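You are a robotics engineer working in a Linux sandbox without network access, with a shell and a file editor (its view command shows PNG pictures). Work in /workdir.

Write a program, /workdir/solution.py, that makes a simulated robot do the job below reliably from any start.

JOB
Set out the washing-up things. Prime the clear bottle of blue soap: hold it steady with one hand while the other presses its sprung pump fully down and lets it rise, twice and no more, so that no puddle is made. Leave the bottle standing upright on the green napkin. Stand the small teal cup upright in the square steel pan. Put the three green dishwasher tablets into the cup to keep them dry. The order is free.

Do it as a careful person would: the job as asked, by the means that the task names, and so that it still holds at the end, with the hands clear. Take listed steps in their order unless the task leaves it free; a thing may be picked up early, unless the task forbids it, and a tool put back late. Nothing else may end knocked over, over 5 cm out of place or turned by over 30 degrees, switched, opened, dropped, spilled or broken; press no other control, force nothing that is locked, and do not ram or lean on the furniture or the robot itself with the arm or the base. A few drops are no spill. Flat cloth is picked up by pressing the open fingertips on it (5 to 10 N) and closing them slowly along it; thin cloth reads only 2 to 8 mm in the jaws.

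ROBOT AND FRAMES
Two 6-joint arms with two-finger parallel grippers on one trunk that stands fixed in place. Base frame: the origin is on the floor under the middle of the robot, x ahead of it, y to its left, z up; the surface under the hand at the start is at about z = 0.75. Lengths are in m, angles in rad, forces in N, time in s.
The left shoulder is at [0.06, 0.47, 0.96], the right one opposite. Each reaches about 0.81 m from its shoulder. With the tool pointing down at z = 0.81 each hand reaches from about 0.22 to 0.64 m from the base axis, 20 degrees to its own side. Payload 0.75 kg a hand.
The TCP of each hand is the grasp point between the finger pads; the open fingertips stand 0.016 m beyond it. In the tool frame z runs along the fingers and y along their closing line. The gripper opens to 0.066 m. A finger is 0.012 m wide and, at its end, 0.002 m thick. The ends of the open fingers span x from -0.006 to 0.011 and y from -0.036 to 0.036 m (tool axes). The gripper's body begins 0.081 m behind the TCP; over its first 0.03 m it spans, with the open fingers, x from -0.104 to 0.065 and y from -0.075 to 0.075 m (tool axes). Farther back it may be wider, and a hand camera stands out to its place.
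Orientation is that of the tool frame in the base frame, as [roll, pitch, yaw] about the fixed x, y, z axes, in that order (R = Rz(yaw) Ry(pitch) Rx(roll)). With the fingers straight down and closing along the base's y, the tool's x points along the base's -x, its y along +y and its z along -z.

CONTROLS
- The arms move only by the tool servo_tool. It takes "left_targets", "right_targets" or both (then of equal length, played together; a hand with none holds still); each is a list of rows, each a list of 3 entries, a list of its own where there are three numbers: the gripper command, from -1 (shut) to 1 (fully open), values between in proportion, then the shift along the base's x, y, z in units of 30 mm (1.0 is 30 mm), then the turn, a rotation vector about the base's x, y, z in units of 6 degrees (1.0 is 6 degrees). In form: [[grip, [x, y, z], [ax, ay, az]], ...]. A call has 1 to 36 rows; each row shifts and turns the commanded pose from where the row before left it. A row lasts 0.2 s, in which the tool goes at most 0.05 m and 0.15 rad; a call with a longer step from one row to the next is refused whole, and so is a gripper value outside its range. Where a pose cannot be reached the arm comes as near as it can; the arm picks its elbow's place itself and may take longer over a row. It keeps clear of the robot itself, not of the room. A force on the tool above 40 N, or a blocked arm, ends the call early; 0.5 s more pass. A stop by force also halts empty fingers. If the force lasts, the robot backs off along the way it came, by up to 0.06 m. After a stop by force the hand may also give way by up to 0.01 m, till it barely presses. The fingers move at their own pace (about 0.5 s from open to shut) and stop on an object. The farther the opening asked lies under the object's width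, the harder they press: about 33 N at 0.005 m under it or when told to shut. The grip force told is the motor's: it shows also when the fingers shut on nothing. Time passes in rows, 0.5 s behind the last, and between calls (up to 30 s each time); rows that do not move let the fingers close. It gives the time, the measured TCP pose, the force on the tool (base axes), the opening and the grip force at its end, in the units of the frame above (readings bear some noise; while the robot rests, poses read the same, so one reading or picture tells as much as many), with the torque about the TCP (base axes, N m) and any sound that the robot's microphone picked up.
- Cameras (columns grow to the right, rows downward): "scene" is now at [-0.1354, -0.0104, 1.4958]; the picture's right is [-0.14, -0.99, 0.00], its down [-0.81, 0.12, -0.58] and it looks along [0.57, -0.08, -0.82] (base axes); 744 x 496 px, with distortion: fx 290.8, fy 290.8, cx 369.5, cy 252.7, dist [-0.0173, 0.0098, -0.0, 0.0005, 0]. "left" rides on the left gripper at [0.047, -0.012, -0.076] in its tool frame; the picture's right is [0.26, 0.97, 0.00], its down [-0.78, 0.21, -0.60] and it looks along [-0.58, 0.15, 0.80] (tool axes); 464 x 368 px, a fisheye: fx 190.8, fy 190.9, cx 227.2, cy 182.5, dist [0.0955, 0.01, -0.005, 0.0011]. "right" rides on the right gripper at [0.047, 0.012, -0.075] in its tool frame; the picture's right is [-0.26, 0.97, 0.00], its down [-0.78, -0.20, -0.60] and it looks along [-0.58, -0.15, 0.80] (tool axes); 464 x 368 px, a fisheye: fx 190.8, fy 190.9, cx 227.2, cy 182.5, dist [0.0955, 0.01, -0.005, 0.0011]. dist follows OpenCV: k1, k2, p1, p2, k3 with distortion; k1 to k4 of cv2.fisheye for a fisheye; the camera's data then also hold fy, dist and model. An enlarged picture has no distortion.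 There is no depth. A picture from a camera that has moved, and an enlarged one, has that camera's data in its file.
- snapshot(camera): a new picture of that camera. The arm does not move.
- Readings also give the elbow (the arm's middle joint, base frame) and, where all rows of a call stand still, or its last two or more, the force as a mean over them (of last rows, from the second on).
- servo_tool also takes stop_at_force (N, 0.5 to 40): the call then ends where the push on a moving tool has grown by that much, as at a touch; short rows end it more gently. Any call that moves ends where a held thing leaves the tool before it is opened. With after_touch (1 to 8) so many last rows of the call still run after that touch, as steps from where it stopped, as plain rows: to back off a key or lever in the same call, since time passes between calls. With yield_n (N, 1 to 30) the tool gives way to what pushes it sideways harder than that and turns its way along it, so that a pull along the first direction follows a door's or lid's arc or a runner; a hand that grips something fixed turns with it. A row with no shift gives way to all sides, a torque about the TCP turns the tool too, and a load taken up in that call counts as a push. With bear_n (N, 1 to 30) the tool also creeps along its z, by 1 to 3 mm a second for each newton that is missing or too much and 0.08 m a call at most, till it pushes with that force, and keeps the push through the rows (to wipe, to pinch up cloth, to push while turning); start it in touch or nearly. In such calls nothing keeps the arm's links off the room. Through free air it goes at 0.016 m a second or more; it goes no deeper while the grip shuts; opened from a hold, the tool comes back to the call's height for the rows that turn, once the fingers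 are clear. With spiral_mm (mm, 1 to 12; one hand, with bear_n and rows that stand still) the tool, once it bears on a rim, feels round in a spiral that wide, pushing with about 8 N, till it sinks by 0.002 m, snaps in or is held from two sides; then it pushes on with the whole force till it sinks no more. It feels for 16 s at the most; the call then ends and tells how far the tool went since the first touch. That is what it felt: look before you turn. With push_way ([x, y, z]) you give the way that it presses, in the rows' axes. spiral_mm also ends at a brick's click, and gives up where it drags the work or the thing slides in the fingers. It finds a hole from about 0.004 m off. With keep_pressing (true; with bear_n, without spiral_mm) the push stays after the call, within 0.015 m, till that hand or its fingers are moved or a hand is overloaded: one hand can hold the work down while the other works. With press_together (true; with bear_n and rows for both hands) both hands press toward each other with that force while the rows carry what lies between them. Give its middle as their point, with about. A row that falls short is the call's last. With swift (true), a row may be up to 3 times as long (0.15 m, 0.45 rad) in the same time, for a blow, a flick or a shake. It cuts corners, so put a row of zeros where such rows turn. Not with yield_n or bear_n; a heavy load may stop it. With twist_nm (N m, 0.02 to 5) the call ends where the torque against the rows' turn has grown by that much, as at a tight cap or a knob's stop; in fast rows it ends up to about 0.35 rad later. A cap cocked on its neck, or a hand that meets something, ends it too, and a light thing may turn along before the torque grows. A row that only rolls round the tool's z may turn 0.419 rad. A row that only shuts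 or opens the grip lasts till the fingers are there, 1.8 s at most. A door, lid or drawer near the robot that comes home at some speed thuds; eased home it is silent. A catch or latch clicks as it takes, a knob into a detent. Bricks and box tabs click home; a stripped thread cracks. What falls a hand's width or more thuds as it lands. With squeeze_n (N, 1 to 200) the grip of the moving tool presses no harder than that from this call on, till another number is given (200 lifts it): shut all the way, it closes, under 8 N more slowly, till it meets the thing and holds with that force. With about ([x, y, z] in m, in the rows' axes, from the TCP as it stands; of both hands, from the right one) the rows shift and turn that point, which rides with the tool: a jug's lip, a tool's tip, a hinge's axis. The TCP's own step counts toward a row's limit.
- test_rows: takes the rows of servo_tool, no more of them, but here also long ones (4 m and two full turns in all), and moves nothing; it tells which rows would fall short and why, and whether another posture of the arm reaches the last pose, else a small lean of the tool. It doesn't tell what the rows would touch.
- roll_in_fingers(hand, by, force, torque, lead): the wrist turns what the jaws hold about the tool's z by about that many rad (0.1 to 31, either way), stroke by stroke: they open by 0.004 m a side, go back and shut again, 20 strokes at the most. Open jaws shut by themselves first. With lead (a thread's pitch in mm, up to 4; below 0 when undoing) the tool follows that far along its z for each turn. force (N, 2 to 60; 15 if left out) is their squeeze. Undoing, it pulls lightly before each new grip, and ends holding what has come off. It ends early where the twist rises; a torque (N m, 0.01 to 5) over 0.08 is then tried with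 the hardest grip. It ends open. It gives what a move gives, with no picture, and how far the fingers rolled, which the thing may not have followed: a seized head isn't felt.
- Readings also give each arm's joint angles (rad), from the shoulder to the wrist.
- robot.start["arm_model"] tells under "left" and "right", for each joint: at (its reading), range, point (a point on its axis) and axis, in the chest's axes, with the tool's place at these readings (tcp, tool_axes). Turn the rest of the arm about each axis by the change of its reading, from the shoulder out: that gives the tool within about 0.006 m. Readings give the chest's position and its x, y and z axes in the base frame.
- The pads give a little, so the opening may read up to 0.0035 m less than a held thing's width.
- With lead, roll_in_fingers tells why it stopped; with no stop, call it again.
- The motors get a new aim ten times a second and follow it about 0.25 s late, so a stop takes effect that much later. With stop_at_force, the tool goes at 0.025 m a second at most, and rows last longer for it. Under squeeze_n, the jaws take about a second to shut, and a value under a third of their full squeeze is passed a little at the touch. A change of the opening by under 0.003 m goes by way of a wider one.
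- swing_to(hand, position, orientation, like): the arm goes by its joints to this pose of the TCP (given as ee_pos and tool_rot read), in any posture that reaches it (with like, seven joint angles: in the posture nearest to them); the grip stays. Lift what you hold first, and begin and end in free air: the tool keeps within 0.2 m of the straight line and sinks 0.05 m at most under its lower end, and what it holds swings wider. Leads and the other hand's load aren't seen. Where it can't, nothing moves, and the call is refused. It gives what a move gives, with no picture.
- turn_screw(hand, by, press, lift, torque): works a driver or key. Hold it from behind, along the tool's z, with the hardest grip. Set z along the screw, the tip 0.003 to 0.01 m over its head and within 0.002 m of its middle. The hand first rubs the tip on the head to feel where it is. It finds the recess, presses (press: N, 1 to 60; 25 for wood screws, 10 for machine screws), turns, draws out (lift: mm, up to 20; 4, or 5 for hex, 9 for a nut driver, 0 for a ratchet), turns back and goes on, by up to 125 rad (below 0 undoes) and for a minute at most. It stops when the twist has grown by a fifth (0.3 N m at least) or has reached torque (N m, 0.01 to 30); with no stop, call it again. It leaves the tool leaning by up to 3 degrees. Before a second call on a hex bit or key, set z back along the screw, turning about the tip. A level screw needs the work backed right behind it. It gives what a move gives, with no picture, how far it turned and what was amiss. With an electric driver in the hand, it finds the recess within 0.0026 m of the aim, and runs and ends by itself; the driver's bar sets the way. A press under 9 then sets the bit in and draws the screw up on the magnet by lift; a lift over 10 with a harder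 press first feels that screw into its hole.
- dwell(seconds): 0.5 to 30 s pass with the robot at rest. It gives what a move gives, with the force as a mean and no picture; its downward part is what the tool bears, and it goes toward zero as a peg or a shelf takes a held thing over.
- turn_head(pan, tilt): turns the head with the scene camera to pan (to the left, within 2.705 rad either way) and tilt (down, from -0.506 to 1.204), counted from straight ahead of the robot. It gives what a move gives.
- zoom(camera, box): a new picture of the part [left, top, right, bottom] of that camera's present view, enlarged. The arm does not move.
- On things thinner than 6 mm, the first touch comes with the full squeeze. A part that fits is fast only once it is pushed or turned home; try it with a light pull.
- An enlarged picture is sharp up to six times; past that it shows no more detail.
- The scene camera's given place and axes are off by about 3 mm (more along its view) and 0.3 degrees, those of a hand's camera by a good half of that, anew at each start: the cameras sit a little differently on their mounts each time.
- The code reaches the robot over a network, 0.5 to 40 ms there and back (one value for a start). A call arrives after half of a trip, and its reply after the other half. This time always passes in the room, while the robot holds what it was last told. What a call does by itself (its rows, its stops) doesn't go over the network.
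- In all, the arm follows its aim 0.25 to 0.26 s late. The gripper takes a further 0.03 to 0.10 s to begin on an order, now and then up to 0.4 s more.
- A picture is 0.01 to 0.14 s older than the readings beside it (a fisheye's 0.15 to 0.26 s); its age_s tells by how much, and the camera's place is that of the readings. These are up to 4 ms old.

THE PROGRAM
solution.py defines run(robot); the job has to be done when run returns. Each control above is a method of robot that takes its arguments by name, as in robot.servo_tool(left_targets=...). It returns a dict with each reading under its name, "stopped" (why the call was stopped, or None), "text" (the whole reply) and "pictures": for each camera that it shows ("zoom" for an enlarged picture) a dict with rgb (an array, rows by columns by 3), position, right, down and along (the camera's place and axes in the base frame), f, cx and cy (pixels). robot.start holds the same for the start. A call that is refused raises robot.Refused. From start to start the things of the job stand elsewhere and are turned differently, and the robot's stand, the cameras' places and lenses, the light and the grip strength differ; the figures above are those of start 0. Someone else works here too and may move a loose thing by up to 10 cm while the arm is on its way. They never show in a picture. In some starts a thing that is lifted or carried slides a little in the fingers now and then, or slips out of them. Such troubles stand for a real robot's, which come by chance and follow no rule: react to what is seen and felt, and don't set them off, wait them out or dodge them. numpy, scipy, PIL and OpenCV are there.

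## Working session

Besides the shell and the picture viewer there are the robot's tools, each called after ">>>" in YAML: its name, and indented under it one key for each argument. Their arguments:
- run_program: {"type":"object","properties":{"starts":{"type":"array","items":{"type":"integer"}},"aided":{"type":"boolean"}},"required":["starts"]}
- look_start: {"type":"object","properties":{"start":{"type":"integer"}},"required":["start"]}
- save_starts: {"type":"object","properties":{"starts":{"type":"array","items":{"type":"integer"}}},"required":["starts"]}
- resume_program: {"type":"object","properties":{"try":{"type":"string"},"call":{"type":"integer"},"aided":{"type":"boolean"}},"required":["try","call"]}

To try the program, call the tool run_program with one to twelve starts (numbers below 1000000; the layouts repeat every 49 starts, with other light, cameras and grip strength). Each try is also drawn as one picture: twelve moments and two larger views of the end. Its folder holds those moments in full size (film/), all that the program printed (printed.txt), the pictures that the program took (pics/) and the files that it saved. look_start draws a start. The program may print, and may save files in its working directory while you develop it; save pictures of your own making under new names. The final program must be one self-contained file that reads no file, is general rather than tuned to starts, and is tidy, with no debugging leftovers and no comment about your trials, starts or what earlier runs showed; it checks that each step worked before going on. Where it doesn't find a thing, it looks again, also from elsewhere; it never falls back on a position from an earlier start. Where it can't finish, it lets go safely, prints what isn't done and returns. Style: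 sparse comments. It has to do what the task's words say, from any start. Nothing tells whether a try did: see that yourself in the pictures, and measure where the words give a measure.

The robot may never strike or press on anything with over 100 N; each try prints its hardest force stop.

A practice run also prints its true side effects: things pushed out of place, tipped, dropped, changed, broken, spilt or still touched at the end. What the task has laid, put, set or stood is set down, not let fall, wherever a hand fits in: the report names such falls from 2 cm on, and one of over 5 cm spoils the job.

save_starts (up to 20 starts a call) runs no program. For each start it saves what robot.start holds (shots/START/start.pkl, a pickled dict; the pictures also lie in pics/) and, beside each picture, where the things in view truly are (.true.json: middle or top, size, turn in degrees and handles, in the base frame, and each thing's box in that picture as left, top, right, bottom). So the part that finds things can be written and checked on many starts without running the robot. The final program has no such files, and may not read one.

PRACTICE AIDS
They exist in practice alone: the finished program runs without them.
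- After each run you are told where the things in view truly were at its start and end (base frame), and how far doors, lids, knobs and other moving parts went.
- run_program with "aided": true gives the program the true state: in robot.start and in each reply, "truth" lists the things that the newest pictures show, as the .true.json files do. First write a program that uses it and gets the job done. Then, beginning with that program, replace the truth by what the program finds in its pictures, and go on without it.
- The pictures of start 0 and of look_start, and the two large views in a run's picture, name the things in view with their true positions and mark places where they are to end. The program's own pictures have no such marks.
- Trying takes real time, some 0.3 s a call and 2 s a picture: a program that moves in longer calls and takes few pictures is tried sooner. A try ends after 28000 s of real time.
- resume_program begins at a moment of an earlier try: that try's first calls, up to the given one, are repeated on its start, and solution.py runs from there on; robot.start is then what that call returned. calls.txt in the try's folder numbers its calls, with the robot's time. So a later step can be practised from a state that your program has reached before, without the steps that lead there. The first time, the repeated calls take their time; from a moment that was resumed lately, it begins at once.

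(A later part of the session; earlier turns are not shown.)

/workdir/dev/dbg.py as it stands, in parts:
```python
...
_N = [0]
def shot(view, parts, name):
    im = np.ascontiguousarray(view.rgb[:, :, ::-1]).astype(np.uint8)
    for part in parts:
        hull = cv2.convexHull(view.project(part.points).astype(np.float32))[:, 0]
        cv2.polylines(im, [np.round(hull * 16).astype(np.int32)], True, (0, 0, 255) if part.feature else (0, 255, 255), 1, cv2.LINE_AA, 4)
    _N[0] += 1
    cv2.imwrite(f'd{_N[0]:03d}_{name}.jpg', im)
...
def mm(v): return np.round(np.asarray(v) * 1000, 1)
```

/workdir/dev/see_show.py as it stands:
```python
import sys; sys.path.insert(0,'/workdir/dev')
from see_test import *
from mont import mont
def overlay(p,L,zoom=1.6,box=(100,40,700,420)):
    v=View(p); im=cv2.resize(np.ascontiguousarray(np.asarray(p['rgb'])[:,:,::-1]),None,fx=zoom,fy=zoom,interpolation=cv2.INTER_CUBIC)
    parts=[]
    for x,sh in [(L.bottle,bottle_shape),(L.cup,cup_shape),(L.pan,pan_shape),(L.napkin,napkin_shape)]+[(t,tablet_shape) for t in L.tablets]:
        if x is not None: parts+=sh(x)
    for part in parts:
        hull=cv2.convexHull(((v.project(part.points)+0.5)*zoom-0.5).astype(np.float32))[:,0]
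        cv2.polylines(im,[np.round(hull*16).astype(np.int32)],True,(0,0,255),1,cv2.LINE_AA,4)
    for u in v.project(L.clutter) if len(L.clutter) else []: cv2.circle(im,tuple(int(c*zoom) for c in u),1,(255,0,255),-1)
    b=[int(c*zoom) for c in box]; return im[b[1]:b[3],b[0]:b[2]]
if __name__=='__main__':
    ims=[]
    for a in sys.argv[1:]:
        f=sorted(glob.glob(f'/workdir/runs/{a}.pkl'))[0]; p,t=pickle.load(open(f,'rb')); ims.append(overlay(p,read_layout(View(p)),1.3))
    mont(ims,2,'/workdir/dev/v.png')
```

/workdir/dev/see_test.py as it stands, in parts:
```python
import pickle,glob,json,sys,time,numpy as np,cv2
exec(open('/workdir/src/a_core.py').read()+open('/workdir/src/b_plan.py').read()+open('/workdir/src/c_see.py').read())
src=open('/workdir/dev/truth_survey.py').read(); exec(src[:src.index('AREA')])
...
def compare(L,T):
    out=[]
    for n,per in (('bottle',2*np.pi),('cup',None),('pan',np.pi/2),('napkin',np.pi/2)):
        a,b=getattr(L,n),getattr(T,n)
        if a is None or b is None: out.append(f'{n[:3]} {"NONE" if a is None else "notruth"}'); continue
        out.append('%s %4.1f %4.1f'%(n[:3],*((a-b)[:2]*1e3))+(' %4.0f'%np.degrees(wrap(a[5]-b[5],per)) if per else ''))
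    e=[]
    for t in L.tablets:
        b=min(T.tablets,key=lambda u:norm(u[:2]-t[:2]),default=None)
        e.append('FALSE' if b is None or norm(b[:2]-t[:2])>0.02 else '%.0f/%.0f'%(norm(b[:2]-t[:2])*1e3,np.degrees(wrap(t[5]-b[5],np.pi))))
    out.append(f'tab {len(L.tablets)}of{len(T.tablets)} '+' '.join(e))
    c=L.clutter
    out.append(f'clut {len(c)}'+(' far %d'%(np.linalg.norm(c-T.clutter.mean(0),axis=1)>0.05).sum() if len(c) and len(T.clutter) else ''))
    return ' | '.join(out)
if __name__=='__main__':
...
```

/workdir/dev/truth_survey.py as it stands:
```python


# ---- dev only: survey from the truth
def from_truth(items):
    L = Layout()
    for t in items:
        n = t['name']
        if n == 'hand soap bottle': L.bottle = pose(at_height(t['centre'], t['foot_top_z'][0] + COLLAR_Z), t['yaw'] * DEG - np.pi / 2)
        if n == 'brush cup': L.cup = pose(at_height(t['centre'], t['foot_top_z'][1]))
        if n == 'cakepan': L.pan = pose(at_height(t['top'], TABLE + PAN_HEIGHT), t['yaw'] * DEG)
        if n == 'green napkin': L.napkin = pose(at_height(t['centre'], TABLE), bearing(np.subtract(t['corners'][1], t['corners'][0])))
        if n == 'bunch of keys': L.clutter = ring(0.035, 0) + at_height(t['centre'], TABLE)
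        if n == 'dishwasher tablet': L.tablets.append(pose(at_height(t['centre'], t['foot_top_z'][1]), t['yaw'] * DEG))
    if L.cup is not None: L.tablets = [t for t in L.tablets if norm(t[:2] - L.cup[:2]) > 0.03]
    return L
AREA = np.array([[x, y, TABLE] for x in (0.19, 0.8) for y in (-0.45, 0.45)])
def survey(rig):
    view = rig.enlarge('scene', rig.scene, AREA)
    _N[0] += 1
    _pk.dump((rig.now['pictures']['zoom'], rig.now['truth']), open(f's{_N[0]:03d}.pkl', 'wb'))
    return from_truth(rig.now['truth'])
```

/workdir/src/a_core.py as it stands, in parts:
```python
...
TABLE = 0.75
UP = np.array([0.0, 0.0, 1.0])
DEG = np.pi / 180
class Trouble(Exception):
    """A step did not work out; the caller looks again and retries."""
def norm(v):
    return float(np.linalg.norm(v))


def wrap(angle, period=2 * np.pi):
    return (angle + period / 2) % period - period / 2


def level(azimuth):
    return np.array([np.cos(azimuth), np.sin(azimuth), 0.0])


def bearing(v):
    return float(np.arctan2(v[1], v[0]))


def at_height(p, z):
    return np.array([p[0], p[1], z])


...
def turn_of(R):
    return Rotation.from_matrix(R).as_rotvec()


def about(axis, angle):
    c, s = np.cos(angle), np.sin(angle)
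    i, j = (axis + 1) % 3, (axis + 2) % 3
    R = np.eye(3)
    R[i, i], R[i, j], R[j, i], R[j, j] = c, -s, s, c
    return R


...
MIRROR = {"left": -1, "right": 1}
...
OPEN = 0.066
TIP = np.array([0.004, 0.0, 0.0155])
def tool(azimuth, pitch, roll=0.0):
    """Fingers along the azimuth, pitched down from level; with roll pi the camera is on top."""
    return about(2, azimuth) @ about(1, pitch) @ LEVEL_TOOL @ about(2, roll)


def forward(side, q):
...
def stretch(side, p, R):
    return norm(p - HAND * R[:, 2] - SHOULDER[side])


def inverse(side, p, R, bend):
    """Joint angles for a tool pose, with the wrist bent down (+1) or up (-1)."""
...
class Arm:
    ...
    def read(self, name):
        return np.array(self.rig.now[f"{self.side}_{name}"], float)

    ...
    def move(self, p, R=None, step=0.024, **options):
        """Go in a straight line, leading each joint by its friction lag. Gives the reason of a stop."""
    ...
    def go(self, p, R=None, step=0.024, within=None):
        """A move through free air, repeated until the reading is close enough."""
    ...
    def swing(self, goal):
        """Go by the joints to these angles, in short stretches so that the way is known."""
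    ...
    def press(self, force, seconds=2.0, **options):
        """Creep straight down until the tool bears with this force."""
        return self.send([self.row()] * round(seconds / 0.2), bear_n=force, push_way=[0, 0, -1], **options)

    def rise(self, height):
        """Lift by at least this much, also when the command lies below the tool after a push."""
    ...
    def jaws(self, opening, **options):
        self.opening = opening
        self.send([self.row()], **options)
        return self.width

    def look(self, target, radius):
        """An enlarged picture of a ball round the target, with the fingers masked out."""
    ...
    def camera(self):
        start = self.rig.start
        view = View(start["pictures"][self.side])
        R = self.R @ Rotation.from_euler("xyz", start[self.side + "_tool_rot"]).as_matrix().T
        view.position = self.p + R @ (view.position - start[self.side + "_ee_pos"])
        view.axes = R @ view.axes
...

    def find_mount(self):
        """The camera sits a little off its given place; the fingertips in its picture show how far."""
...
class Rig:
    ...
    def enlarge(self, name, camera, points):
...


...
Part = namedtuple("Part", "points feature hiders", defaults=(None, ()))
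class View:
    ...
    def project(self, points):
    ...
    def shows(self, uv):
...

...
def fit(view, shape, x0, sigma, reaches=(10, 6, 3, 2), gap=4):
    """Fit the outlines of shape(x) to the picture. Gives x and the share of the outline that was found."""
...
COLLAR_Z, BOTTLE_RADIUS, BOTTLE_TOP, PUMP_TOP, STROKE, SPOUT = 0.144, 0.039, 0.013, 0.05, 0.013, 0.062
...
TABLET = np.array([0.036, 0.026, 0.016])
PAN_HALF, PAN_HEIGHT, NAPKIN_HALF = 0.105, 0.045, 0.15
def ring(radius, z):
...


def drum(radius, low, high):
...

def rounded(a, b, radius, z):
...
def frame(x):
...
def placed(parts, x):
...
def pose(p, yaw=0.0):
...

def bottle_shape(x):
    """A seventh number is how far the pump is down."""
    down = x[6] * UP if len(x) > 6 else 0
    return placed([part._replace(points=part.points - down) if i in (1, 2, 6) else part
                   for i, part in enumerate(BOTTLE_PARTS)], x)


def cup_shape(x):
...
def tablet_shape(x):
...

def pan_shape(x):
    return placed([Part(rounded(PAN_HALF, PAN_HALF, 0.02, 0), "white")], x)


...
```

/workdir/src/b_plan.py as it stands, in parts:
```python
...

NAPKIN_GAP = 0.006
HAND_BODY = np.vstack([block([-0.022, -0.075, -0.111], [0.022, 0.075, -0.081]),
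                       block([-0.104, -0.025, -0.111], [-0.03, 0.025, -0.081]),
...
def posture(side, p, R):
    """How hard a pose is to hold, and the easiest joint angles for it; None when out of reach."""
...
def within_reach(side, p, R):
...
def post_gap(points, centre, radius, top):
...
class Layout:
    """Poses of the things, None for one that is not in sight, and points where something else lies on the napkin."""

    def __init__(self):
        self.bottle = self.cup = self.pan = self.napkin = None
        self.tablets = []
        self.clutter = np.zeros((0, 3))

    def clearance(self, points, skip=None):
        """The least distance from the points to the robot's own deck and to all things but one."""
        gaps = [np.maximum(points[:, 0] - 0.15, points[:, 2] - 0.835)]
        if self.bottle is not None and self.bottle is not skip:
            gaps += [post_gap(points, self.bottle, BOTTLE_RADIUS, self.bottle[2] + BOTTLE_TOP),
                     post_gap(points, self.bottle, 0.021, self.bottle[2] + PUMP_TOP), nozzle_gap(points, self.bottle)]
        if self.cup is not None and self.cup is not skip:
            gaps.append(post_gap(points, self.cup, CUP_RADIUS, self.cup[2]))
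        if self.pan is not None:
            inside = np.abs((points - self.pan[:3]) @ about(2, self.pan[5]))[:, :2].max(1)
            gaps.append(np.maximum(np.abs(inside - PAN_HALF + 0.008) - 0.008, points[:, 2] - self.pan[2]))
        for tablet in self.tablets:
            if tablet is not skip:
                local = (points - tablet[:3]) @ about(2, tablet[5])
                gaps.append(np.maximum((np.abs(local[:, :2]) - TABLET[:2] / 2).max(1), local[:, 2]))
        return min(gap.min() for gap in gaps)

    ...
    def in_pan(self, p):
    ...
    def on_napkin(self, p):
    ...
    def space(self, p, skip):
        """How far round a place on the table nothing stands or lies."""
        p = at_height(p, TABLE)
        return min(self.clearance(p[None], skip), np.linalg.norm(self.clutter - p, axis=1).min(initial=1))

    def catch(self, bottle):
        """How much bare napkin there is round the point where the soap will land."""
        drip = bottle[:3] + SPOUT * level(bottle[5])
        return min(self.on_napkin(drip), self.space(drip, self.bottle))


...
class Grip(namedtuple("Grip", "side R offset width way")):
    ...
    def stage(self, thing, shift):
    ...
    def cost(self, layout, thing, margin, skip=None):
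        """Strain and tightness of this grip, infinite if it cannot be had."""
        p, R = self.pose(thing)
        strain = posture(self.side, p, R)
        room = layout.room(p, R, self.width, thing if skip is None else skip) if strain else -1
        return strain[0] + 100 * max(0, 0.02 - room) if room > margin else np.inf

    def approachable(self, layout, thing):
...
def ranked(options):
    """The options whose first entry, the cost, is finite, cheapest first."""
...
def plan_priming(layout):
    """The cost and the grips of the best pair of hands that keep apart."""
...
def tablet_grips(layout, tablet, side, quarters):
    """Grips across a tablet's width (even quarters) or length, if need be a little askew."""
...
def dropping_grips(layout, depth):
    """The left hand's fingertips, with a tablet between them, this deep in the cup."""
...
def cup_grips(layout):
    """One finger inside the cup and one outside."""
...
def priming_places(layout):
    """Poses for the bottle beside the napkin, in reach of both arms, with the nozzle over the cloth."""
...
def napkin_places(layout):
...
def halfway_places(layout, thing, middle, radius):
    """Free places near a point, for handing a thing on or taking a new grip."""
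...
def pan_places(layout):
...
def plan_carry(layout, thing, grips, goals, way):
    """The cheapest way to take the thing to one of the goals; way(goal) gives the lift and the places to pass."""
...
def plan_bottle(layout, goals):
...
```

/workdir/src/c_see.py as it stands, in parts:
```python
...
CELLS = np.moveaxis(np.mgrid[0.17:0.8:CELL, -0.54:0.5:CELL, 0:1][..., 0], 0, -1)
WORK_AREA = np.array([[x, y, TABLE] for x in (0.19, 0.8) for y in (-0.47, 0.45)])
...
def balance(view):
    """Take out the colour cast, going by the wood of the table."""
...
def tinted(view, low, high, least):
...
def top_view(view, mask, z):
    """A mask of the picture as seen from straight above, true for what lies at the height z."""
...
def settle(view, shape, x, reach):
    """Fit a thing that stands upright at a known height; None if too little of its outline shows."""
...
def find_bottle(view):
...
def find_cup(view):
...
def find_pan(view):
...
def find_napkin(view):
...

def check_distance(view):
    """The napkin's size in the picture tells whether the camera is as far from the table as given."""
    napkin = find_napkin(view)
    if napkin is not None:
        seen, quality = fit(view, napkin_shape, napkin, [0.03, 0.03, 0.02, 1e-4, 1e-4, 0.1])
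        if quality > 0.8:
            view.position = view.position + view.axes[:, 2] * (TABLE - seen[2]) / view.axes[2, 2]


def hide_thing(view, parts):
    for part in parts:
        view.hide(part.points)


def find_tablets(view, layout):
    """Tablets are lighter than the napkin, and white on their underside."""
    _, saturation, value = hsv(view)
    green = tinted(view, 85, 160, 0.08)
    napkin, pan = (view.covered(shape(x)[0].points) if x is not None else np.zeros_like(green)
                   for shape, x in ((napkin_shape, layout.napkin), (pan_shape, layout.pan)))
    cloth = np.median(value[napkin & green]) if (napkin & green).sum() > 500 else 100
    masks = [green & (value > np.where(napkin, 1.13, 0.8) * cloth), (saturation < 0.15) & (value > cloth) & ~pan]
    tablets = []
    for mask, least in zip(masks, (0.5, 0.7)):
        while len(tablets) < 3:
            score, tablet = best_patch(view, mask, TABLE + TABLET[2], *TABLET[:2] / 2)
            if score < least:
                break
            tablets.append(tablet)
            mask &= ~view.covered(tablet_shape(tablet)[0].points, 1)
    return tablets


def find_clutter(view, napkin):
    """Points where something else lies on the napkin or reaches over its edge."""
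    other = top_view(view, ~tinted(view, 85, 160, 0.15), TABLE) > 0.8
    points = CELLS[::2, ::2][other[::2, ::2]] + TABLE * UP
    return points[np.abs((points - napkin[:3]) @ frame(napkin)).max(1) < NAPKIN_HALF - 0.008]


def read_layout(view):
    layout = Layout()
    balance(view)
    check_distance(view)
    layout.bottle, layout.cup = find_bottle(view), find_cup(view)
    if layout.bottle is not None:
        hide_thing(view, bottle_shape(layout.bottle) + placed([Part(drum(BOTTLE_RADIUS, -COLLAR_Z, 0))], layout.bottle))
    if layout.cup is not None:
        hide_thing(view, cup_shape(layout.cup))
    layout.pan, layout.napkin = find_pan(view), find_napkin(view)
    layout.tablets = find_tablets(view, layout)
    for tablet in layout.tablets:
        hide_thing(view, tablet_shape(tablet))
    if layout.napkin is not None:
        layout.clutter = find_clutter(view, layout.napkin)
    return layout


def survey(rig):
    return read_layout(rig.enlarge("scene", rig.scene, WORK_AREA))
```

View /workdir/dev/v.png

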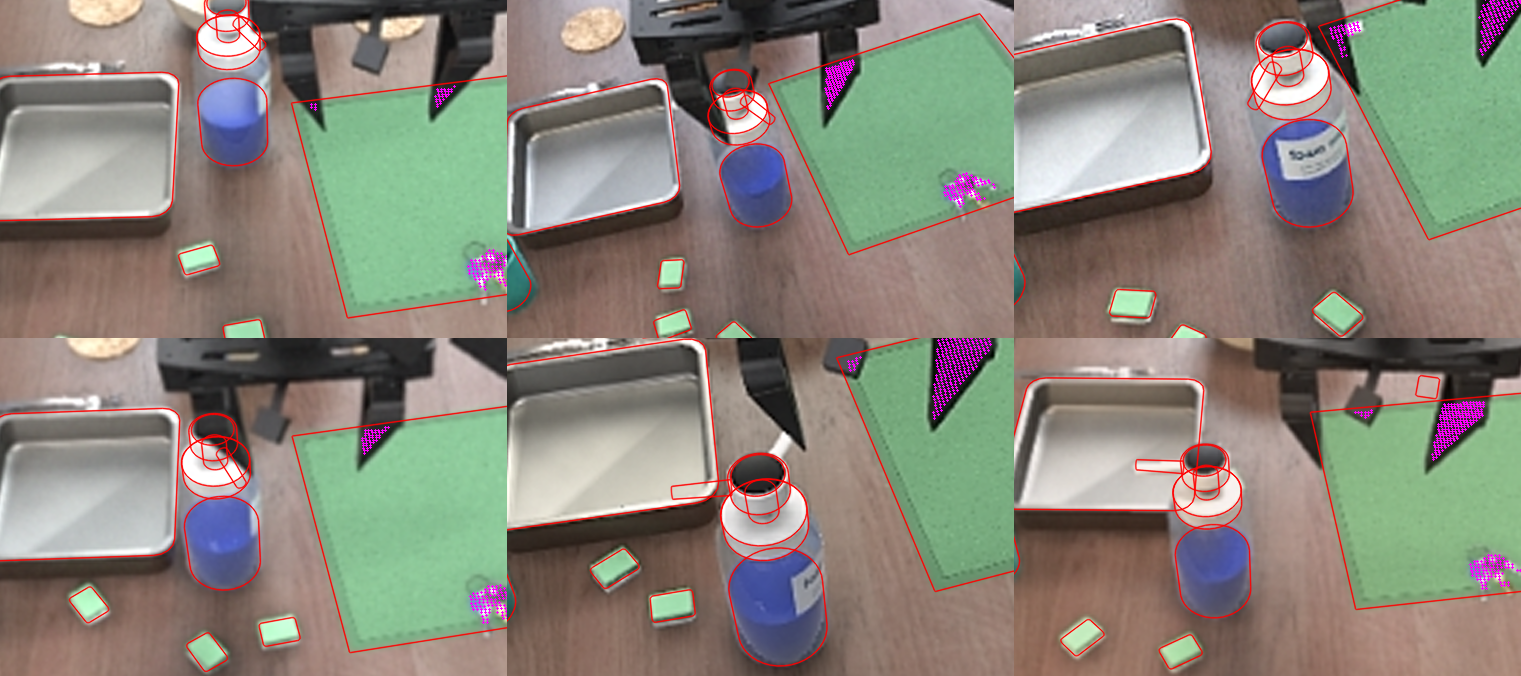

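```bash
cd /workdir && python - <<'EOF'
s=open('src/c_see.py').read()
a=s.index('def check_distance'); b=s.index('def hide_thing')
s=s[:a]+s[b:]
s=s.replace("    check_distance(view)\n","").replace("zip(masks, (0.5, 0.7))","zip(masks, (0.5, 0.8))")
a=s.index('def find_clutter'); 
s=s[:a]+'''def find_clutter(view, napkin):
    """Middle and radius of whatever else lies on the napkin."""
    within = np.abs((CELLS + TABLE * UP - napkin[:3]) @ frame(napkin)).max(2) < NAPKIN_HALF - 0.008
    other = within & (top_view(view, ~tinted(view, 85, 160, 0.15), TABLE) > 0.8)
    count, labels = cv2.connectedComponents(cv2.dilate(np.uint8(other), np.ones((7, 7))))
    spots = [np.float32(CELLS[other & (labels == label), :2]) for label in range(1, count)]
    return [(at_height(middle, TABLE), radius + 0.01)
            for middle, radius in (cv2.minEnclosingCircle(spot) for spot in spots if len(spot) > 20)]


def read_layout(view):
    layout = Layout()
    balance(view)
    layout.bottle, layout.cup = find_bottle(view), find_cup(view)
    if layout.bottle is not None:
        hide_thing(view, bottle_shape(layout.bottle) + placed([Part(drum(BOTTLE_RADIUS, -COLLAR_Z, 0))], layout.bottle))
    if layout.cup is not None:
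        hide_thing(view, cup_shape(layout.cup))
    layout.pan, layout.napkin = find_pan(view), find_napkin(view)
    layout.tablets = find_tablets(view, layout)
    for tablet in layout.tablets:
        hide_thing(view, tablet_shape(tablet))
    if layout.napkin is not None:
        layout.clutter = find_clutter(view, layout.napkin)
    return layout


def complete(layout, other):
    """Add what only a hand's camera has seen, shifted as the nearest thing that both layouts share."""
    shared = [(getattr(layout, name), getattr(other, name)) for name in THINGS]
    shared = [(known, seen) for known, seen in shared if known is not None and seen is not None]

    def shifted(x):
        known, seen = min(shared, key=lambda pair: norm(pair[1][:2] - x[:2]), default=(x, x))
        return x + pose(at_height(known - seen, 0))

    for name in THINGS:
        if getattr(layout, name) is None and getattr(other, name) is not None:
            setattr(layout, name, shifted(getattr(other, name)))
    for tablet in map(shifted, other.tablets):
        if all(norm(tablet[:2] - known[:2]) > 0.04 for known in layout.tablets):
            layout.tablets.append(tablet)
'''
open('src/c_see.py','w').write(s)

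s=open('src/b_plan.py').read()
s=s.replace("NAPKIN_GAP = 0.006\n",'''NAPKIN_GAP = 0.002
THINGS = ("bottle", "cup", "pan", "napkin")
''')
s=s.replace('''    """Poses of the things, None for one that is not in sight, and points where something else lies on the napkin."""
''','''    """Poses of the things, None for one that is not in sight, and the attitudes of hands that have failed."""
''')
s=s.replace('''        self.tablets = []
        self.clutter = np.zeros((0, 3))
''','''        self.tablets, self.clutter, self.failures = [], [], []
''')
s=s.replace('''        gaps = [np.maximum(points[:, 0] - 0.15, points[:, 2] - 0.835)]
''','''        gaps = [np.maximum(points[:, 0] - 0.15, points[:, 2] - 0.835)]
        gaps += [post_gap(points, middle, radius, TABLE + 0.01) for middle, radius in self.clutter]
''')
s=s.replace('''        p = at_height(p, TABLE)
        return min(self.clearance(p[None], skip), np.linalg.norm(self.clutter - p, axis=1).min(initial=1))

    def catch(self, bottle):
        """How much bare napkin there is round the point where the soap will land."""
        drip = bottle[:3] + SPOUT * level(bottle[5])
        return min(self.on_napkin(drip), self.space(drip, self.bottle))
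''','''        return self.clearance(at_height(p, TABLE)[None], skip)

    def ready_to_prime(self):
        """The soap will land on bare napkin, while the bottle is off the cloth, which would ruck up under a push."""
        drip = self.bottle[:3] + SPOUT * level(self.bottle[5])
        return (min(self.on_napkin(drip), self.space(drip, self.bottle)) > 0.012
                and self.on_napkin(self.bottle) < 0.01 - BOTTLE_RADIUS)
''')
s=s.replace('''        return strain[0] + 100 * max(0, 0.02 - room) if room > margin else np.inf
''','''        if room < margin:
            return np.inf
        failures = sum(side == self.side and norm(R - tried) < 0.5 for side, tried in layout.failures)
        return strain[0] + 100 * max(0, 0.02 - room) + failures
''')
open('src/b_plan.py','w').write(s)

s=open('src/a_core.py').read()
s=s.replace('''

def bottle_shape(x):''','''PALE_TABLET_PARTS = [Part(np.vstack([rounded(0.0175, 0.0125, 0.003, z) for z in (-0.0005, -0.0155)]), "white")]


def bottle_shape(x):''')
s=s.replace('''def pan_shape(x):''','''def pale_tablet_shape(x):
    """A tablet that lies white side up, or on the napkin, stands out by its lightness alone."""
    return placed(PALE_TABLET_PARTS, x)


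def pan_shape(x):''')
open('src/a_core.py','w').write(s)
EOF
cat > src/d_job.py <<'EOF'


# ---------------------------------------------------------------- the job

Kind = namedtuple("Kind", "name shapes radius sigma widths")
BOTTLE = Kind("the bottle", [bottle_shape], 0.07, [0.01, 0.01, 0.01, 0.07, 0.07, 1e-4], (0.033, 0.046))
CUP = Kind("the cup", [cup_shape], 0.055, [0.01, 0.01, 0.01, 0.02, 0.02, 1e-4], (-0.001, 0.008))
TAB = Kind("the tablet", [tablet_shape, pale_tablet_shape], 0.028, [0.01, 0.01, 0.01, 0.005, 0.005, 0.2], (0.012, 0.042))

REST = {side: inverse(side, np.array([0.28, -0.4 * s, 1.1]), tool(0.3 * s, np.pi / 2), 1) for side, s in MIRROR.items()}
LOOKOUT = {side: inverse(side, np.array([0.38, -0.17 * s, 1.1]), tool(0.6 * s, np.pi / 2), 1) for side, s in MIRROR.items()}
SHOULDER_JOINT = np.eye(6)[1]
DROP_DEPTHS = (0.017, 0.014, 0.008)
TABLET_RELAY = np.array([0.3, 0.06, TABLE + TABLET[2]])
BOTTLE_RELAY = np.array([0.36, -0.05, TABLE + COLLAR_Z])


class Job:
    def __init__(self, robot):
        self.rig = Rig(robot)
        self.arms = {"left": self.rig.left, "right": self.rig.right}
        self.layout = Layout()
        self.presses = self.stowed = 0
        self.engaged = {}
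        self.tablet_grip = None

    # Moving and looking

    def travel(self, arm, goal):
        """Swing to these joint angles, with the arm raised on the way if it would pass close to something."""
        def room(*stops):
            poses = [forward(arm.side, q) for a, b in zip(stops, stops[1:]) for q in np.linspace(a, b, 16)]
            return min(min(self.layout.room(p, R, OPEN), p[2] - TABLE - 0.02) for p, R in poses)

        start = arm.q
        need = min(0.06, room(start, start), room(goal, goal)) - 0.006
        ways = [(start, start - first * SHOULDER_JOINT, goal - last * SHOULDER_JOINT, goal)
                for first, last in ((0, 0), (0, 0.25), (0.25, 0), (0.25, 0.25), (0, 0.5), (0.5, 0), (0.5, 0.5))]
        way = next((way for way in ways if room(*way) > need), ways[-1])
        for before, q in zip(way, way[1:]):
            if norm(q - before) > 0.1:
                arm.swing(q)

    def clear_hands(self):
        """Let go of whatever a step has left half done, all but a tablet in the air, and park the arms."""
        if self.tablet_grip and not self.holds(self.rig.left, TAB):
            self.tablet_grip = self.rig.left.load = None
        while self.engaged:
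            side, (grip, thing) = self.engaged.popitem()
            arm = self.arms[side]
            self.layout.failures.append((side, arm.R))
            if arm.load is None:
                arm.jaws(grip.width)
            arm.rise(0.01)
            arm.go(*within_reach(side, arm.p + frame(thing) @ grip.way[0], arm.R))
        for side, arm in self.arms.items():
            self.travel(arm, REST[side])

    def scene(self):
        return self.rig.enlarge("scene", self.rig.scene, WORK_AREA)

    def missing(self):
        names = [f"the {name}" for name in THINGS if getattr(self.layout, name) is None]
        return names + ["a tablet"] * (len(self.layout.tablets) + self.stowed + bool(self.tablet_grip) < 3)

    def survey(self):
        """Find the things with the scene camera, and what that misses with the hands' cameras."""
        before, view = self.layout, self.scene()
        self.layout = layout = read_layout(view)
        layout.failures = before.failures
        layout.clutter += [(middle, radius) for middle, radius in before.clutter
                           if not view.shows(view.project(middle + ring(radius / 2, 0))).all()]
        self.stowed = min(self.stowed, 3 - len(layout.tablets))
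        for side in ("right", "left"):
            if self.missing():
                arm = self.arms[side]
                self.travel(arm, LOOKOUT[side])
                complete(layout, read_layout(arm.look(at_height(arm.p + [0.1, 0, 0], TABLE), 0.4)))
                self.travel(arm, REST[side])

    def spot(self, arm, thing, kind, reach):
        view = arm.look(thing[:3], kind.radius + reach)
        for shape in kind.shapes:
            seen, quality = locate(view, shape, thing[:6], kind.sigma, reach)
            if quality > 0.5:
                return seen
        raise Trouble(f"{kind.name} is not where it was")

    def approach(self, grip, thing):
        bend = np.sign(posture(grip.side, *grip.pose(thing))[1][4])
        self.travel(self.arms[grip.side], inverse(grip.side, *grip.stage(thing, grip.way[0] + 0.012 * UP), bend))
        self.engaged[grip.side] = (grip, thing)

    def home_in(self, grip, thing, kind):
        """Come down to a grip in stages, each corrected by the hand's camera. Gives the thing as the arm reads it."""
        arm = self.arms[grip.side]
        self.approach(grip, thing)
        for i, shift in enumerate(grip.way):
            for _ in range(3):
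                arm.go(*grip.stage(thing, shift), step=0.012)
                thing = self.spot(arm, thing, kind, 0.012 if i else 0.03)
                if norm((grip.stage(thing, shift)[0] - arm.p)[:2]) < 0.003 + 0.12 * norm(shift):
                    break
        arm.go(*grip.pose(thing), step=0.008)
        return thing

    def withdraw(self, grip, thing):
        for shift in grip.way[1::-1]:
            self.arms[grip.side].go(*grip.stage(thing, shift), step=0.015)
        del self.engaged[grip.side]

    # Carrying

    def holds(self, arm, kind):
        return kind.widths[0] < arm.width < kind.widths[1]

    def check_hold(self, arm, kind):
        if not self.holds(arm, kind):
            raise Trouble(f"{kind.name} is not in the fingers")

    def take(self, grip, thing, kind):
        arm = self.arms[grip.side]
        arm.jaws(grip.width)
        seen = self.home_in(grip, thing, kind)
        arm.jaws(0.0)
        self.check_hold(arm, kind)
        return seen

    def hover(self, grip, place, lift, kind):
        arm = self.arms[grip.side]
        arm.go(*grip.stage(place, lift * UP), step=0.015, within=0.005)
        self.check_hold(arm, kind)

    def set_down(self, grip, place):
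        arm = self.arms[grip.side]
        arm.move(*grip.pose(place, 0.008 * UP), step=0.01)
        arm.press(4, 2.6)
        arm.jaws(grip.width)
        arm.rise(0.008)
        self.withdraw(grip, place)

    def carry(self, plan, kind, review=None):
        """Take a thing along its places; review may choose another goal from above the planned one."""
        grip, (start, _, goal) = plan.grip, plan.places
        error = self.take(grip, start, kind) - start
        try:
            for place in plan.places:
                self.hover(grip, place + error, plan.lift, kind)
            if review:
                goal = review(grip, goal)
                self.hover(grip, goal + error, plan.lift, kind)
        except Trouble:
            if self.holds(self.arms[grip.side], kind):
                self.hover(grip, start + error, plan.lift, kind)
                self.set_down(grip, start + error)
            raise
        self.set_down(grip, goal + error)

    def follow_pan(self, grip, goal):
        layout, pan = self.layout, find_pan(self.scene())
        if pan is None or norm(pan[:2] - layout.pan[:2]) < 0.01:
            return goal
        layout.pan = pan
        options = ranked((cost + grip.cost(layout, place, 0.01, layout.cup), place)
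                         for cost, place in pan_places(layout) if abs(wrap(place[5] - goal[5])) < 0.8)
        if not options:
            raise Trouble("the pan has been moved")
        return options[0][1]

    # Priming

    def pump(self, holder, bottle):
        """The bottle's pose as the holding hand sees it, with the depth of the pump as a seventh number."""
        view = holder.look(bottle[:3], 0.08)
        sigma = [0.005, 0.005, 0.005, 0.03, 0.03, 1e-4, 0.01]
        fits = [fit(view, bottle_shape, [*bottle[:6], down], sigma, (14, 8, 4, 2)) for down in (0, STROKE / 2, STROKE)]
        seen, quality = max(fits, key=lambda result: result[1])
        if quality < 0.5:
            raise Trouble("the pump is not in sight")
        return seen

    def steady(self, hold):
        """Bear on the bottle; see that both fingertips are on its shoulder and that it has kept its place."""
        holder = self.arms[hold.side]
        holder.jaws(hold.width)
        bottle = self.home_in(hold, self.layout.bottle, BOTTLE)
        holder.press(10, keep_pressing=True)
        bottle = self.pump(holder, bottle)
        for side in (-0.5, 0.5):
            x, y, z = (holder.p + holder.R @ (TIP + [0, side * holder.width, 0]) - bottle[:3]) @ frame(bottle)
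            if np.hypot(x, y) > BOTTLE_RADIUS or abs(z - hold.offset[2]) > 0.003:
                raise Trouble("the bottle is not held")
        now = settle(self.scene(), bottle_shape, self.layout.bottle, 0.04)
        if now is not None and norm(now[:2] - self.layout.bottle[:2]) > 0.007:
            raise Trouble("the bottle has been moved")
        return bottle

    def prime(self, hold, push):
        holder, presser = self.arms[hold.side], self.arms[push.side]
        presser.jaws(0.0)
        held = self.steady(hold)
        top = held[6]
        bottle = self.home_in(push, self.layout.bottle, BOTTLE)
        while True:
            self.presses += 1
            for force in (12, 18, 24):
                presser.press(force, keep_pressing=True)
                held = self.pump(holder, held)
                if held[6] - top > STROKE - 0.001:
                    break
            if held[6] - top < 0.7 * STROKE:
                self.presses -= 1
                raise Trouble("the pump did not go down")
            presser.rise(STROKE + 0.015)
            held = self.pump(holder, held)
            if held[6] - top > 0.003:
                raise Trouble("the pump did not rise")
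            if self.presses == 2:
                break
            bottle = self.spot(presser, bottle, BOTTLE, 0.012)
            presser.go(*push.pose(bottle), step=0.008)
        self.withdraw(push, bottle)
        self.travel(presser, REST[push.side])
        holder.rise(0.01)
        self.withdraw(hold, held)

    # Tablets

    def fetch(self, grip, tablet, drop):
        seen = self.take(grip, tablet, TAB)
        self.layout.tablets = [other for other in self.layout.tablets if other is not tablet]
        p, R = grip.pose(tablet)
        self.tablet_grip, self.rig.left.load = grip, (pale_tablet_shape(tablet)[0].points - p) @ R
        self.hover(grip, seen, 0.06, TAB)
        self.deliver(drop)

    def deliver(self, drop):
        """Release the tablet inside the cup; the jaws open only a little, as wider ones would wedge there."""
        arm = self.rig.left
        cup = self.home_in(drop, self.layout.cup, CUP)
        self.check_hold(arm, TAB)
        for _ in range(3):
            arm.jaws(arm.width + 0.0055)
            arm.jaws(0.006)
            if not self.holds(arm, TAB):
                break
            arm.rise(0.006)
        else:
            raise Trouble("the tablet stays in the fingers")
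        self.tablet_grip = arm.load = None
        self.stowed += 1
        self.withdraw(drop, cup)

    def lay_down(self):
        grip, layout = self.tablet_grip, self.layout
        options = ranked((cost + grip.cost(layout, place, 0.01), place)
                         for cost, place in halfway_places(layout, None, TABLET_RELAY, 0.05))
        if not options:
            raise Trouble("there is no room for the tablet")
        place = options[0][1]
        self.approach(grip, place)
        self.set_down(grip, place + pose(0.012 * UP))
        self.tablet_grip = self.rig.left.load = None

    # Choosing the next step

    def bottle_done(self):
        return self.presses == 2 and self.layout.on_napkin(self.layout.bottle) > 0.075

    def cup_done(self):
        return self.layout.in_pan(self.layout.cup)

    def bottle_step(self, relay=False):
        layout = self.layout
        if layout.bottle is None or layout.napkin is None or self.bottle_done():
            return None
        if self.presses < 2 and layout.ready_to_prime():
            _, hold, push = plan_priming(layout)
            if hold:
                return partial(self.prime, hold, push)
        if relay:
            goals = halfway_places(layout, layout.bottle, BOTTLE_RELAY, 0.06)
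        else:
            goals = priming_places(layout) if self.presses < 2 else napkin_places(layout)
        plan = plan_bottle(layout, goals)
        return plan and partial(self.carry, plan, BOTTLE)

    def tablet_step(self):
        layout, drop = self.layout, None
        if layout.cup is not None:
            _, drop = next(dropping_grips(layout, DROP_DEPTHS[min(self.stowed, 2)]), (None, None))
        if self.tablet_grip:
            return partial(self.deliver, drop) if drop else self.lay_down
        if not drop:
            return None
        options = ranked((cost, grip, tablet) for tablet in layout.tablets
                         for cost, grip in islice(tablet_grips(layout, tablet, "left", (0, 2)), 1))
        if options:
            return partial(self.fetch, *options[0][1:], drop)
        for tablet, side in product(layout.tablets, ("left", "right")):
            plan = plan_carry(layout, tablet, tablet_grips(layout, tablet, side, range(4)),
                              halfway_places(layout, tablet, TABLET_RELAY, 0.05), partial(over_the_pan, tablet))
            if plan:
                return partial(self.carry, plan, TAB)
        return None

    def cup_step(self):
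        layout = self.layout
        if layout.cup is None or layout.pan is None or self.cup_done():
            return None
        plan = plan_carry(layout, layout.cup, cup_grips(layout), pan_places(layout), partial(over_the_pan, layout.cup))
        return plan and partial(self.carry, plan, CUP, self.follow_pan)

    def next_step(self):
        if self.tablet_grip:
            return self.tablet_step()
        return self.bottle_step() or self.tablet_step() or self.bottle_step(relay=True) or self.cup_step()

    def undone(self):
        layout = self.layout
        stands = layout.bottle is not None and layout.napkin is not None and layout.on_napkin(layout.bottle) > 0.05
        checks = {f"the pump was pressed {self.presses} of 2 times": self.presses == 2,
                  "the bottle does not stand on the napkin": stands,
                  f"{self.stowed} of 3 tablets are in the cup": self.stowed == 3,
                  "the cup does not stand in the pan": layout.cup is not None and self.cup_done()}
        return [text for text, done in checks.items() if not done] + [f"{name} was not found" for name in self.missing()]

    def run(self):
        for attempt in range(30):
            try:
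                self.clear_hands()
                if attempt == 0:
                    for arm in self.arms.values():
                        arm.find_mount()
                self.survey()
                step = self.next_step() if attempt < 27 else self.tablet_grip and self.lay_down
                if not step:
                    break
                step()
            except Trouble as trouble:
                print(f"Looking again: {trouble}.")
        undone = self.undone()
        print("Not done: " + "; ".join(undone) + "." if undone else "Done.")


def run(robot):
    Job(robot).run()
EOF
cat > dev/trace.py <<'EOF'


# ---- dev only: trace to a file
import builtins as _b
_LOG = open('trace.txt', 'w')
def log(*a):
    _b.print(*a, file=_LOG, flush=True)
def print(*a):
    _b.print(*a); log(*a)
_locate = locate
_RIG = []
def locate(view, shape, x0, sigma, reach, *a):
    x, q = _locate(view, shape, x0, sigma, reach, *a)
    log(f'  d{_N[0] + 1:03d} see', shape.__name__[:3], 'jump', mm(x[:3] - x0[:3]), 'lean/yaw', np.round((x[3:6] - np.r_[0, 0, x0[5]]) / DEG, 1), 'q %.2f' % q)
    shot(view, shape(x), shape.__name__[:3])
    return x, q
_LAST = {}
def _tr(full=False):
    out = []
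    for t in _RIG[0].now.get('truth', []):
        s = None
        if t['name'] in ('hand soap bottle', 'brush cup', 'dishwasher tablet', 'cake pan', 'bunch of keys'):
            s = t['name'].split()[-1][:3] + ' %.0f %.0f %.0f t%s' % (t['centre'][0] * 1e3, t['centre'][1] * 1e3, t['foot_top_z'][0] * 1e3, t.get('tilt'))
        if t['name'] == 'hand soap pump': s = 'pump %.1f' % abs(t['now'] * 1e3)
        if t['name'] == 'green napkin': s = 'nap %.0f %.0f %.2f' % (t['centre'][0] * 1e3, t['centre'][1] * 1e3, t['lies_open'])
        if s: out.append(s)
    new = [s for s in out if full or s not in _LAST.get('all', [])]
    _LAST['all'] = (out + _LAST.get('all', []))[:60]
    return '; '.join(new)
def _wrap(cls, name, after):
    f = getattr(cls, name)
    def g(self, *a, **k):
        t0 = _RIG[0].now['time'] if _RIG else 0
        r = f(self, *a, **k)
        after(self, r, a, k, t0)
        return r
    setattr(cls, name, g)
_wrap(Rig, '__init__', lambda s, r, a, k, t0: _RIG.append(s))
def _call(s, r, a, k, t0):
    _LAST['n'] = _LAST.get('n', 0) + 1
    if r.get('stopped'): print('STOP call', _LAST['n'], r['stopped'])
    snd = [l for l in r.get('text', '').splitlines() if 'thud' in l or 'heard' in l or 'sound' in l.lower()]
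    if snd: log('   SOUND call', _LAST['n'], snd)
_wrap(Rig, 'call', _call)
for _n in ('press', 'rise', 'jaws'):
    _wrap(Arm, _n, lambda s, r, a, k, t0, _n=_n: log(f' {s.side[0]} {_n}{np.round(a, 3).tolist()} c{_LAST["n"]} p', mm(s.p), 'w', mm(s.width), 'g', s.read('gripper_force'), 'F', s.read('force'), '|', _tr()))
_wrap(Arm, 'go', lambda s, r, a, k, t0: log(f' {s.side[0]} go c{_LAST["n"]} off', mm(s.p - a[0]), 'w', mm(s.width), '|', _tr()))
_wrap(Job, 'pump', lambda s, r, a, k, t0: log('  pump depth', mm(r[6]), 'tips', mm((a[0].p + a[0].R @ TIP - r[:3]) @ frame(r) @ about(2, bearing(a[0].R[:, 2]) - r[5])), 'Fh', a[0].read('force'), _tr()))
def _final(s, r, a, k, t0):
    grip, kind = a[0], a[2]; arm = s.arms[grip.side]
    x, q = _locate(arm.look(r[:3], kind.radius + 0.012), kind.shapes[0], r[:6], kind.sigma, 0.012)
    log('  FINAL', kind.name[4:7], 'err', mm((arm.p - grip.pose(x)[0]) @ about(2, bearing(arm.R[:, 1]) - np.pi / 2)), 'q %.2f' % q, 'pitch %.0f' % np.degrees(np.arcsin(-arm.R[2, 2])), 'stretch %.3f' % stretch(arm.side, arm.p, arm.R))
_wrap(Job, 'home_in', _final)
def _inhand(s, r, a, k, t0):
    grip, place, lift, kind = a; arm = s.arms[grip.side]
    F = arm.R @ grip.R.T
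    yaw = bearing(F[:, 0]); lean = turn_of(F @ about(2, -yaw))
    x0 = np.r_[arm.p + arm.R @ TIP - F @ grip.offset, lean[:2], yaw]
    view = arm.look(x0[:3], kind.radius + 0.012)
    x, q = _locate(view, kind.shapes[0], x0, kind.sigma, 0.012)
    shot(view, kind.shapes[0](x), 'inhand')
    log(f'  d{_N[0]:03d} INHAND', kind.name[4:7], mm(x[:3] - x0[:3]), 'lean', np.round((x[3:5] - x0[3:5]) / DEG, 1), 'q %.2f' % q, _tr())
_wrap(Job, 'hover', _inhand)
_read_layout = read_layout
def read_layout(view):
    _N[0] += 1
    _pk.dump((_RIG[0].now['pictures']['zoom'], _RIG[0].now.get('truth', [])), open(f's{_N[0]:03d}.pkl', 'wb'))
    L = _read_layout(view)
    f = lambda x: None if x is None else '%.0f %.0f %.0f' % (x[0] * 1e3, x[1] * 1e3, x[5] / DEG)
    log(f'SURVEY s{_N[0]:03d}', {n[:3]: f(getattr(L, n)) for n in THINGS}, [f(t) for t in L.tablets], [(mm(m[:2]).tolist(), round(r * 1e3)) for m, r in L.clutter],
        'gap %.1f' % (1e3 * (-L.on_napkin(L.bottle) - BOTTLE_RADIUS)) if L.bottle is not None and L.napkin is not None else '')
    log('   truth', _tr(True))
    return L
for _n in ('prime', 'carry', 'fetch', 'deliver', 'lay_down'):
    def _before(name):
        f = getattr(Job, name)
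        def g(self, *a, **k):
            more = f'{a[1].name} {a[0].grip.side} lift {a[0].lift} to {mm(a[0].places[2][:2])} turn {(a[0].places[2][5] - a[0].places[0][5]) / DEG:.0f}' if name == 'carry' else ''
            log(name.upper(), 't=%.0f' % self.rig.now['time'], 'call', _LAST['n'], more); return f(self, *a, **k)
        setattr(Job, name, g)
    _before(_n)
EOF
cat > dev/build.sh <<'EOF'
cd /workdir
case $1 in
trace) cat src/a_core.py src/b_plan.py src/c_see.py src/d_job.py dev/dbg.py dev/trace.py > solution.py;;
final) cat src/a_core.py src/b_plan.py src/c_see.py src/d_job.py > solution.py;;
esac
python -c "import ast; ast.parse(open('solution.py').read())"
EOF
sed -i "s/if n == 'bunch of keys': L.clutter = .*/if n == 'bunch of keys': L.clutter = [(at_height(t['centre'], TABLE), 0.045)]/" dev/truth_survey.py
python - <<'EOF'
s=open('/workdir/dev/see_test.py').read()
a=s.index("    out.append(f'clut"); b=s.index("    return ' | '")
s=s[:a]+"    out.append('clut '+' '.join('%.0f,%.0f r%.0f'%(*m[:2]*1e3,r*1e3) for m,r in c))\n"+s[b:]
open('/workdir/dev/see_test.py','w').write(s)
s=open('/workdir/dev/see_show.py').read()
s=s.replace("for u in v.project(L.clutter) if len(L.clutter) else []:","for u in [u for m,r in L.clutter for u in v.project(m+ring(r,0))]:")
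open('/workdir/dev/see_show.py','w').write(s)
EOF
python dev/see_test.py 022 | cut -d'|' -f5-; cat dev/plan_test.py dev/plan4.py
```

```text
 tab 3of3 2/5 3/1 3/-3 | clut 402,-289 r41 1.8s
 tab 3of3 2/5 3/1 3/-3 | clut 396,-303 r28 1.7s
 tab 3of3 2/5 3/1 3/-3 | clut 396,-303 r28 1.8s
 tab 2of3 3/1 4/1 | clut 398,-289 r41 2.0s
 tab 3of3 3/1 4/-2 4/1 | clut 392,-292 r40 1.7s
 tab 3of3 4/-2 3/1 4/1 | clut 393,-293 r39 1.7s
 tab 3of3 2/-2 3/-3 2/3 | clut 399,-290 r41 1.7s
 tab 3of3 2/-2 3/-3 2/3 | clut 399,-290 r41 1.7s
 tab 3of3 2/-2 3/-3 2/3 | clut 399,-290 r41 1.7s
 tab 3of3 1/3 1/1 1/2 | clut 402,-239 r41 1.7s
 tab 3of3 1/2 1/3 1/1 | clut 402,-239 r41 1.7s
 tab 3of3 1/2 1/3 1/1 | clut 402,-239 r41 1.6s
import json,glob,time,sys
exec(open('/workdir/src/a_core.py').read()+open('/workdir/src/b_plan.py').read())
np.set_printoptions(precision=2, suppress=True, linewidth=200)
def from_truth(items):
    L=Layout()
    for t in items:
        n=t['name']
        if n=='hand soap bottle': L.bottle=pose(at_height(t['centre'],TABLE+COLLAR_Z),t['yaw']*DEG-np.pi/2)
        if n=='brush cup': L.cup=pose(at_height(t['centre'],t['foot_top_z'][1]))
        if n=='cake pan': L.pan=pose(at_height(t['centre'],TABLE+PAN_HEIGHT),t['yaw']*DEG)
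        if n=='green napkin': L.napkin=pose(at_height(t['centre'],TABLE),bearing(np.subtract(t['corners'][1],t['corners'][0])))
        if n=='bunch of keys': L.clutter=ring(0.035,0)+at_height(t['centre'],TABLE)
        if n=='dishwasher tablet' and all(norm(k[:2]-t['centre'][:2])>0.005 for k in L.tablets): L.tablets.append(pose(at_height(t['centre'],t['foot_top_z'][1]),t['yaw']*DEG))
    return L
def layout(s):
    items=[]
    for f in glob.glob(f'/workdir/shots/{s}/pics/*.true.json'):
        d=json.load(open(f)); items+=d if isinstance(d,list) else d.get('things',d)
    L=from_truth(items)
    if L.pan is None: L.pan=pose(at_height(L.napkin[:3]+[0.03,0.4,0],0.795))
    if L.cup is None: L.cup=pose(at_height(L.napkin[:3]+[-0.12,0.51,0],0.825))
    return L
def desc(g,p):
    z=g.R[:,2]; return f"{g.side[0]} d{wrap(bearing(z)-outward(g.side,p[:3]))/DEG:4.0f} p{np.degrees(np.arcsin(-z[2])):3.0f}"
if __name__: pass
exec(open('/workdir/dev/plan_test.py').read().split("if __name__")[0])
for s in range(int(sys.argv[1]),49,2):
    L=layout(s); t0=time.time(); out=[]
    for k in range(3):
        goals=priming_places(L); c=plan_bottle(L,goals)
        if c: break
        c=plan_bottle(L,halfway_places(L,L.bottle,np.array([0.36,-0.05,TABLE+COLLAR_Z]),0.06))
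        out.append('relay '+(c and desc(c.grip,L.bottle) or 'NONE'))
        if not c: break
        L.bottle=c.goal
    if not c: print(s,out,len(goals)); continue
    out.append(desc(c.grip,L.bottle)+' t%4.0f l%.0f'%(c.angle/DEG,c.lift*1e3)); L.bottle=c.goal
    pc,h,p=plan_priming(L)
    out.append('n%d on%.0f catch%.0f dL%.0f pc%.1f %s/%s'%(len(goals),1e3*L.on_napkin(L.bottle),1e3*L.catch(L.bottle),1e3*norm((L.bottle[:3]-SHOULDER['left'])[:2]),pc,desc(h,L.bottle),desc(p,L.bottle)))
    c=plan_bottle(L,napkin_places(L))
    out.append(c and desc(c.grip,L.bottle)+' t%4.0f on%.0f'%(c.angle/DEG,1e3*L.on_napkin(c.goal)))
    print(s,*out,'%.1fs'%(time.time()-t0),sep=' | ',flush=True)
```

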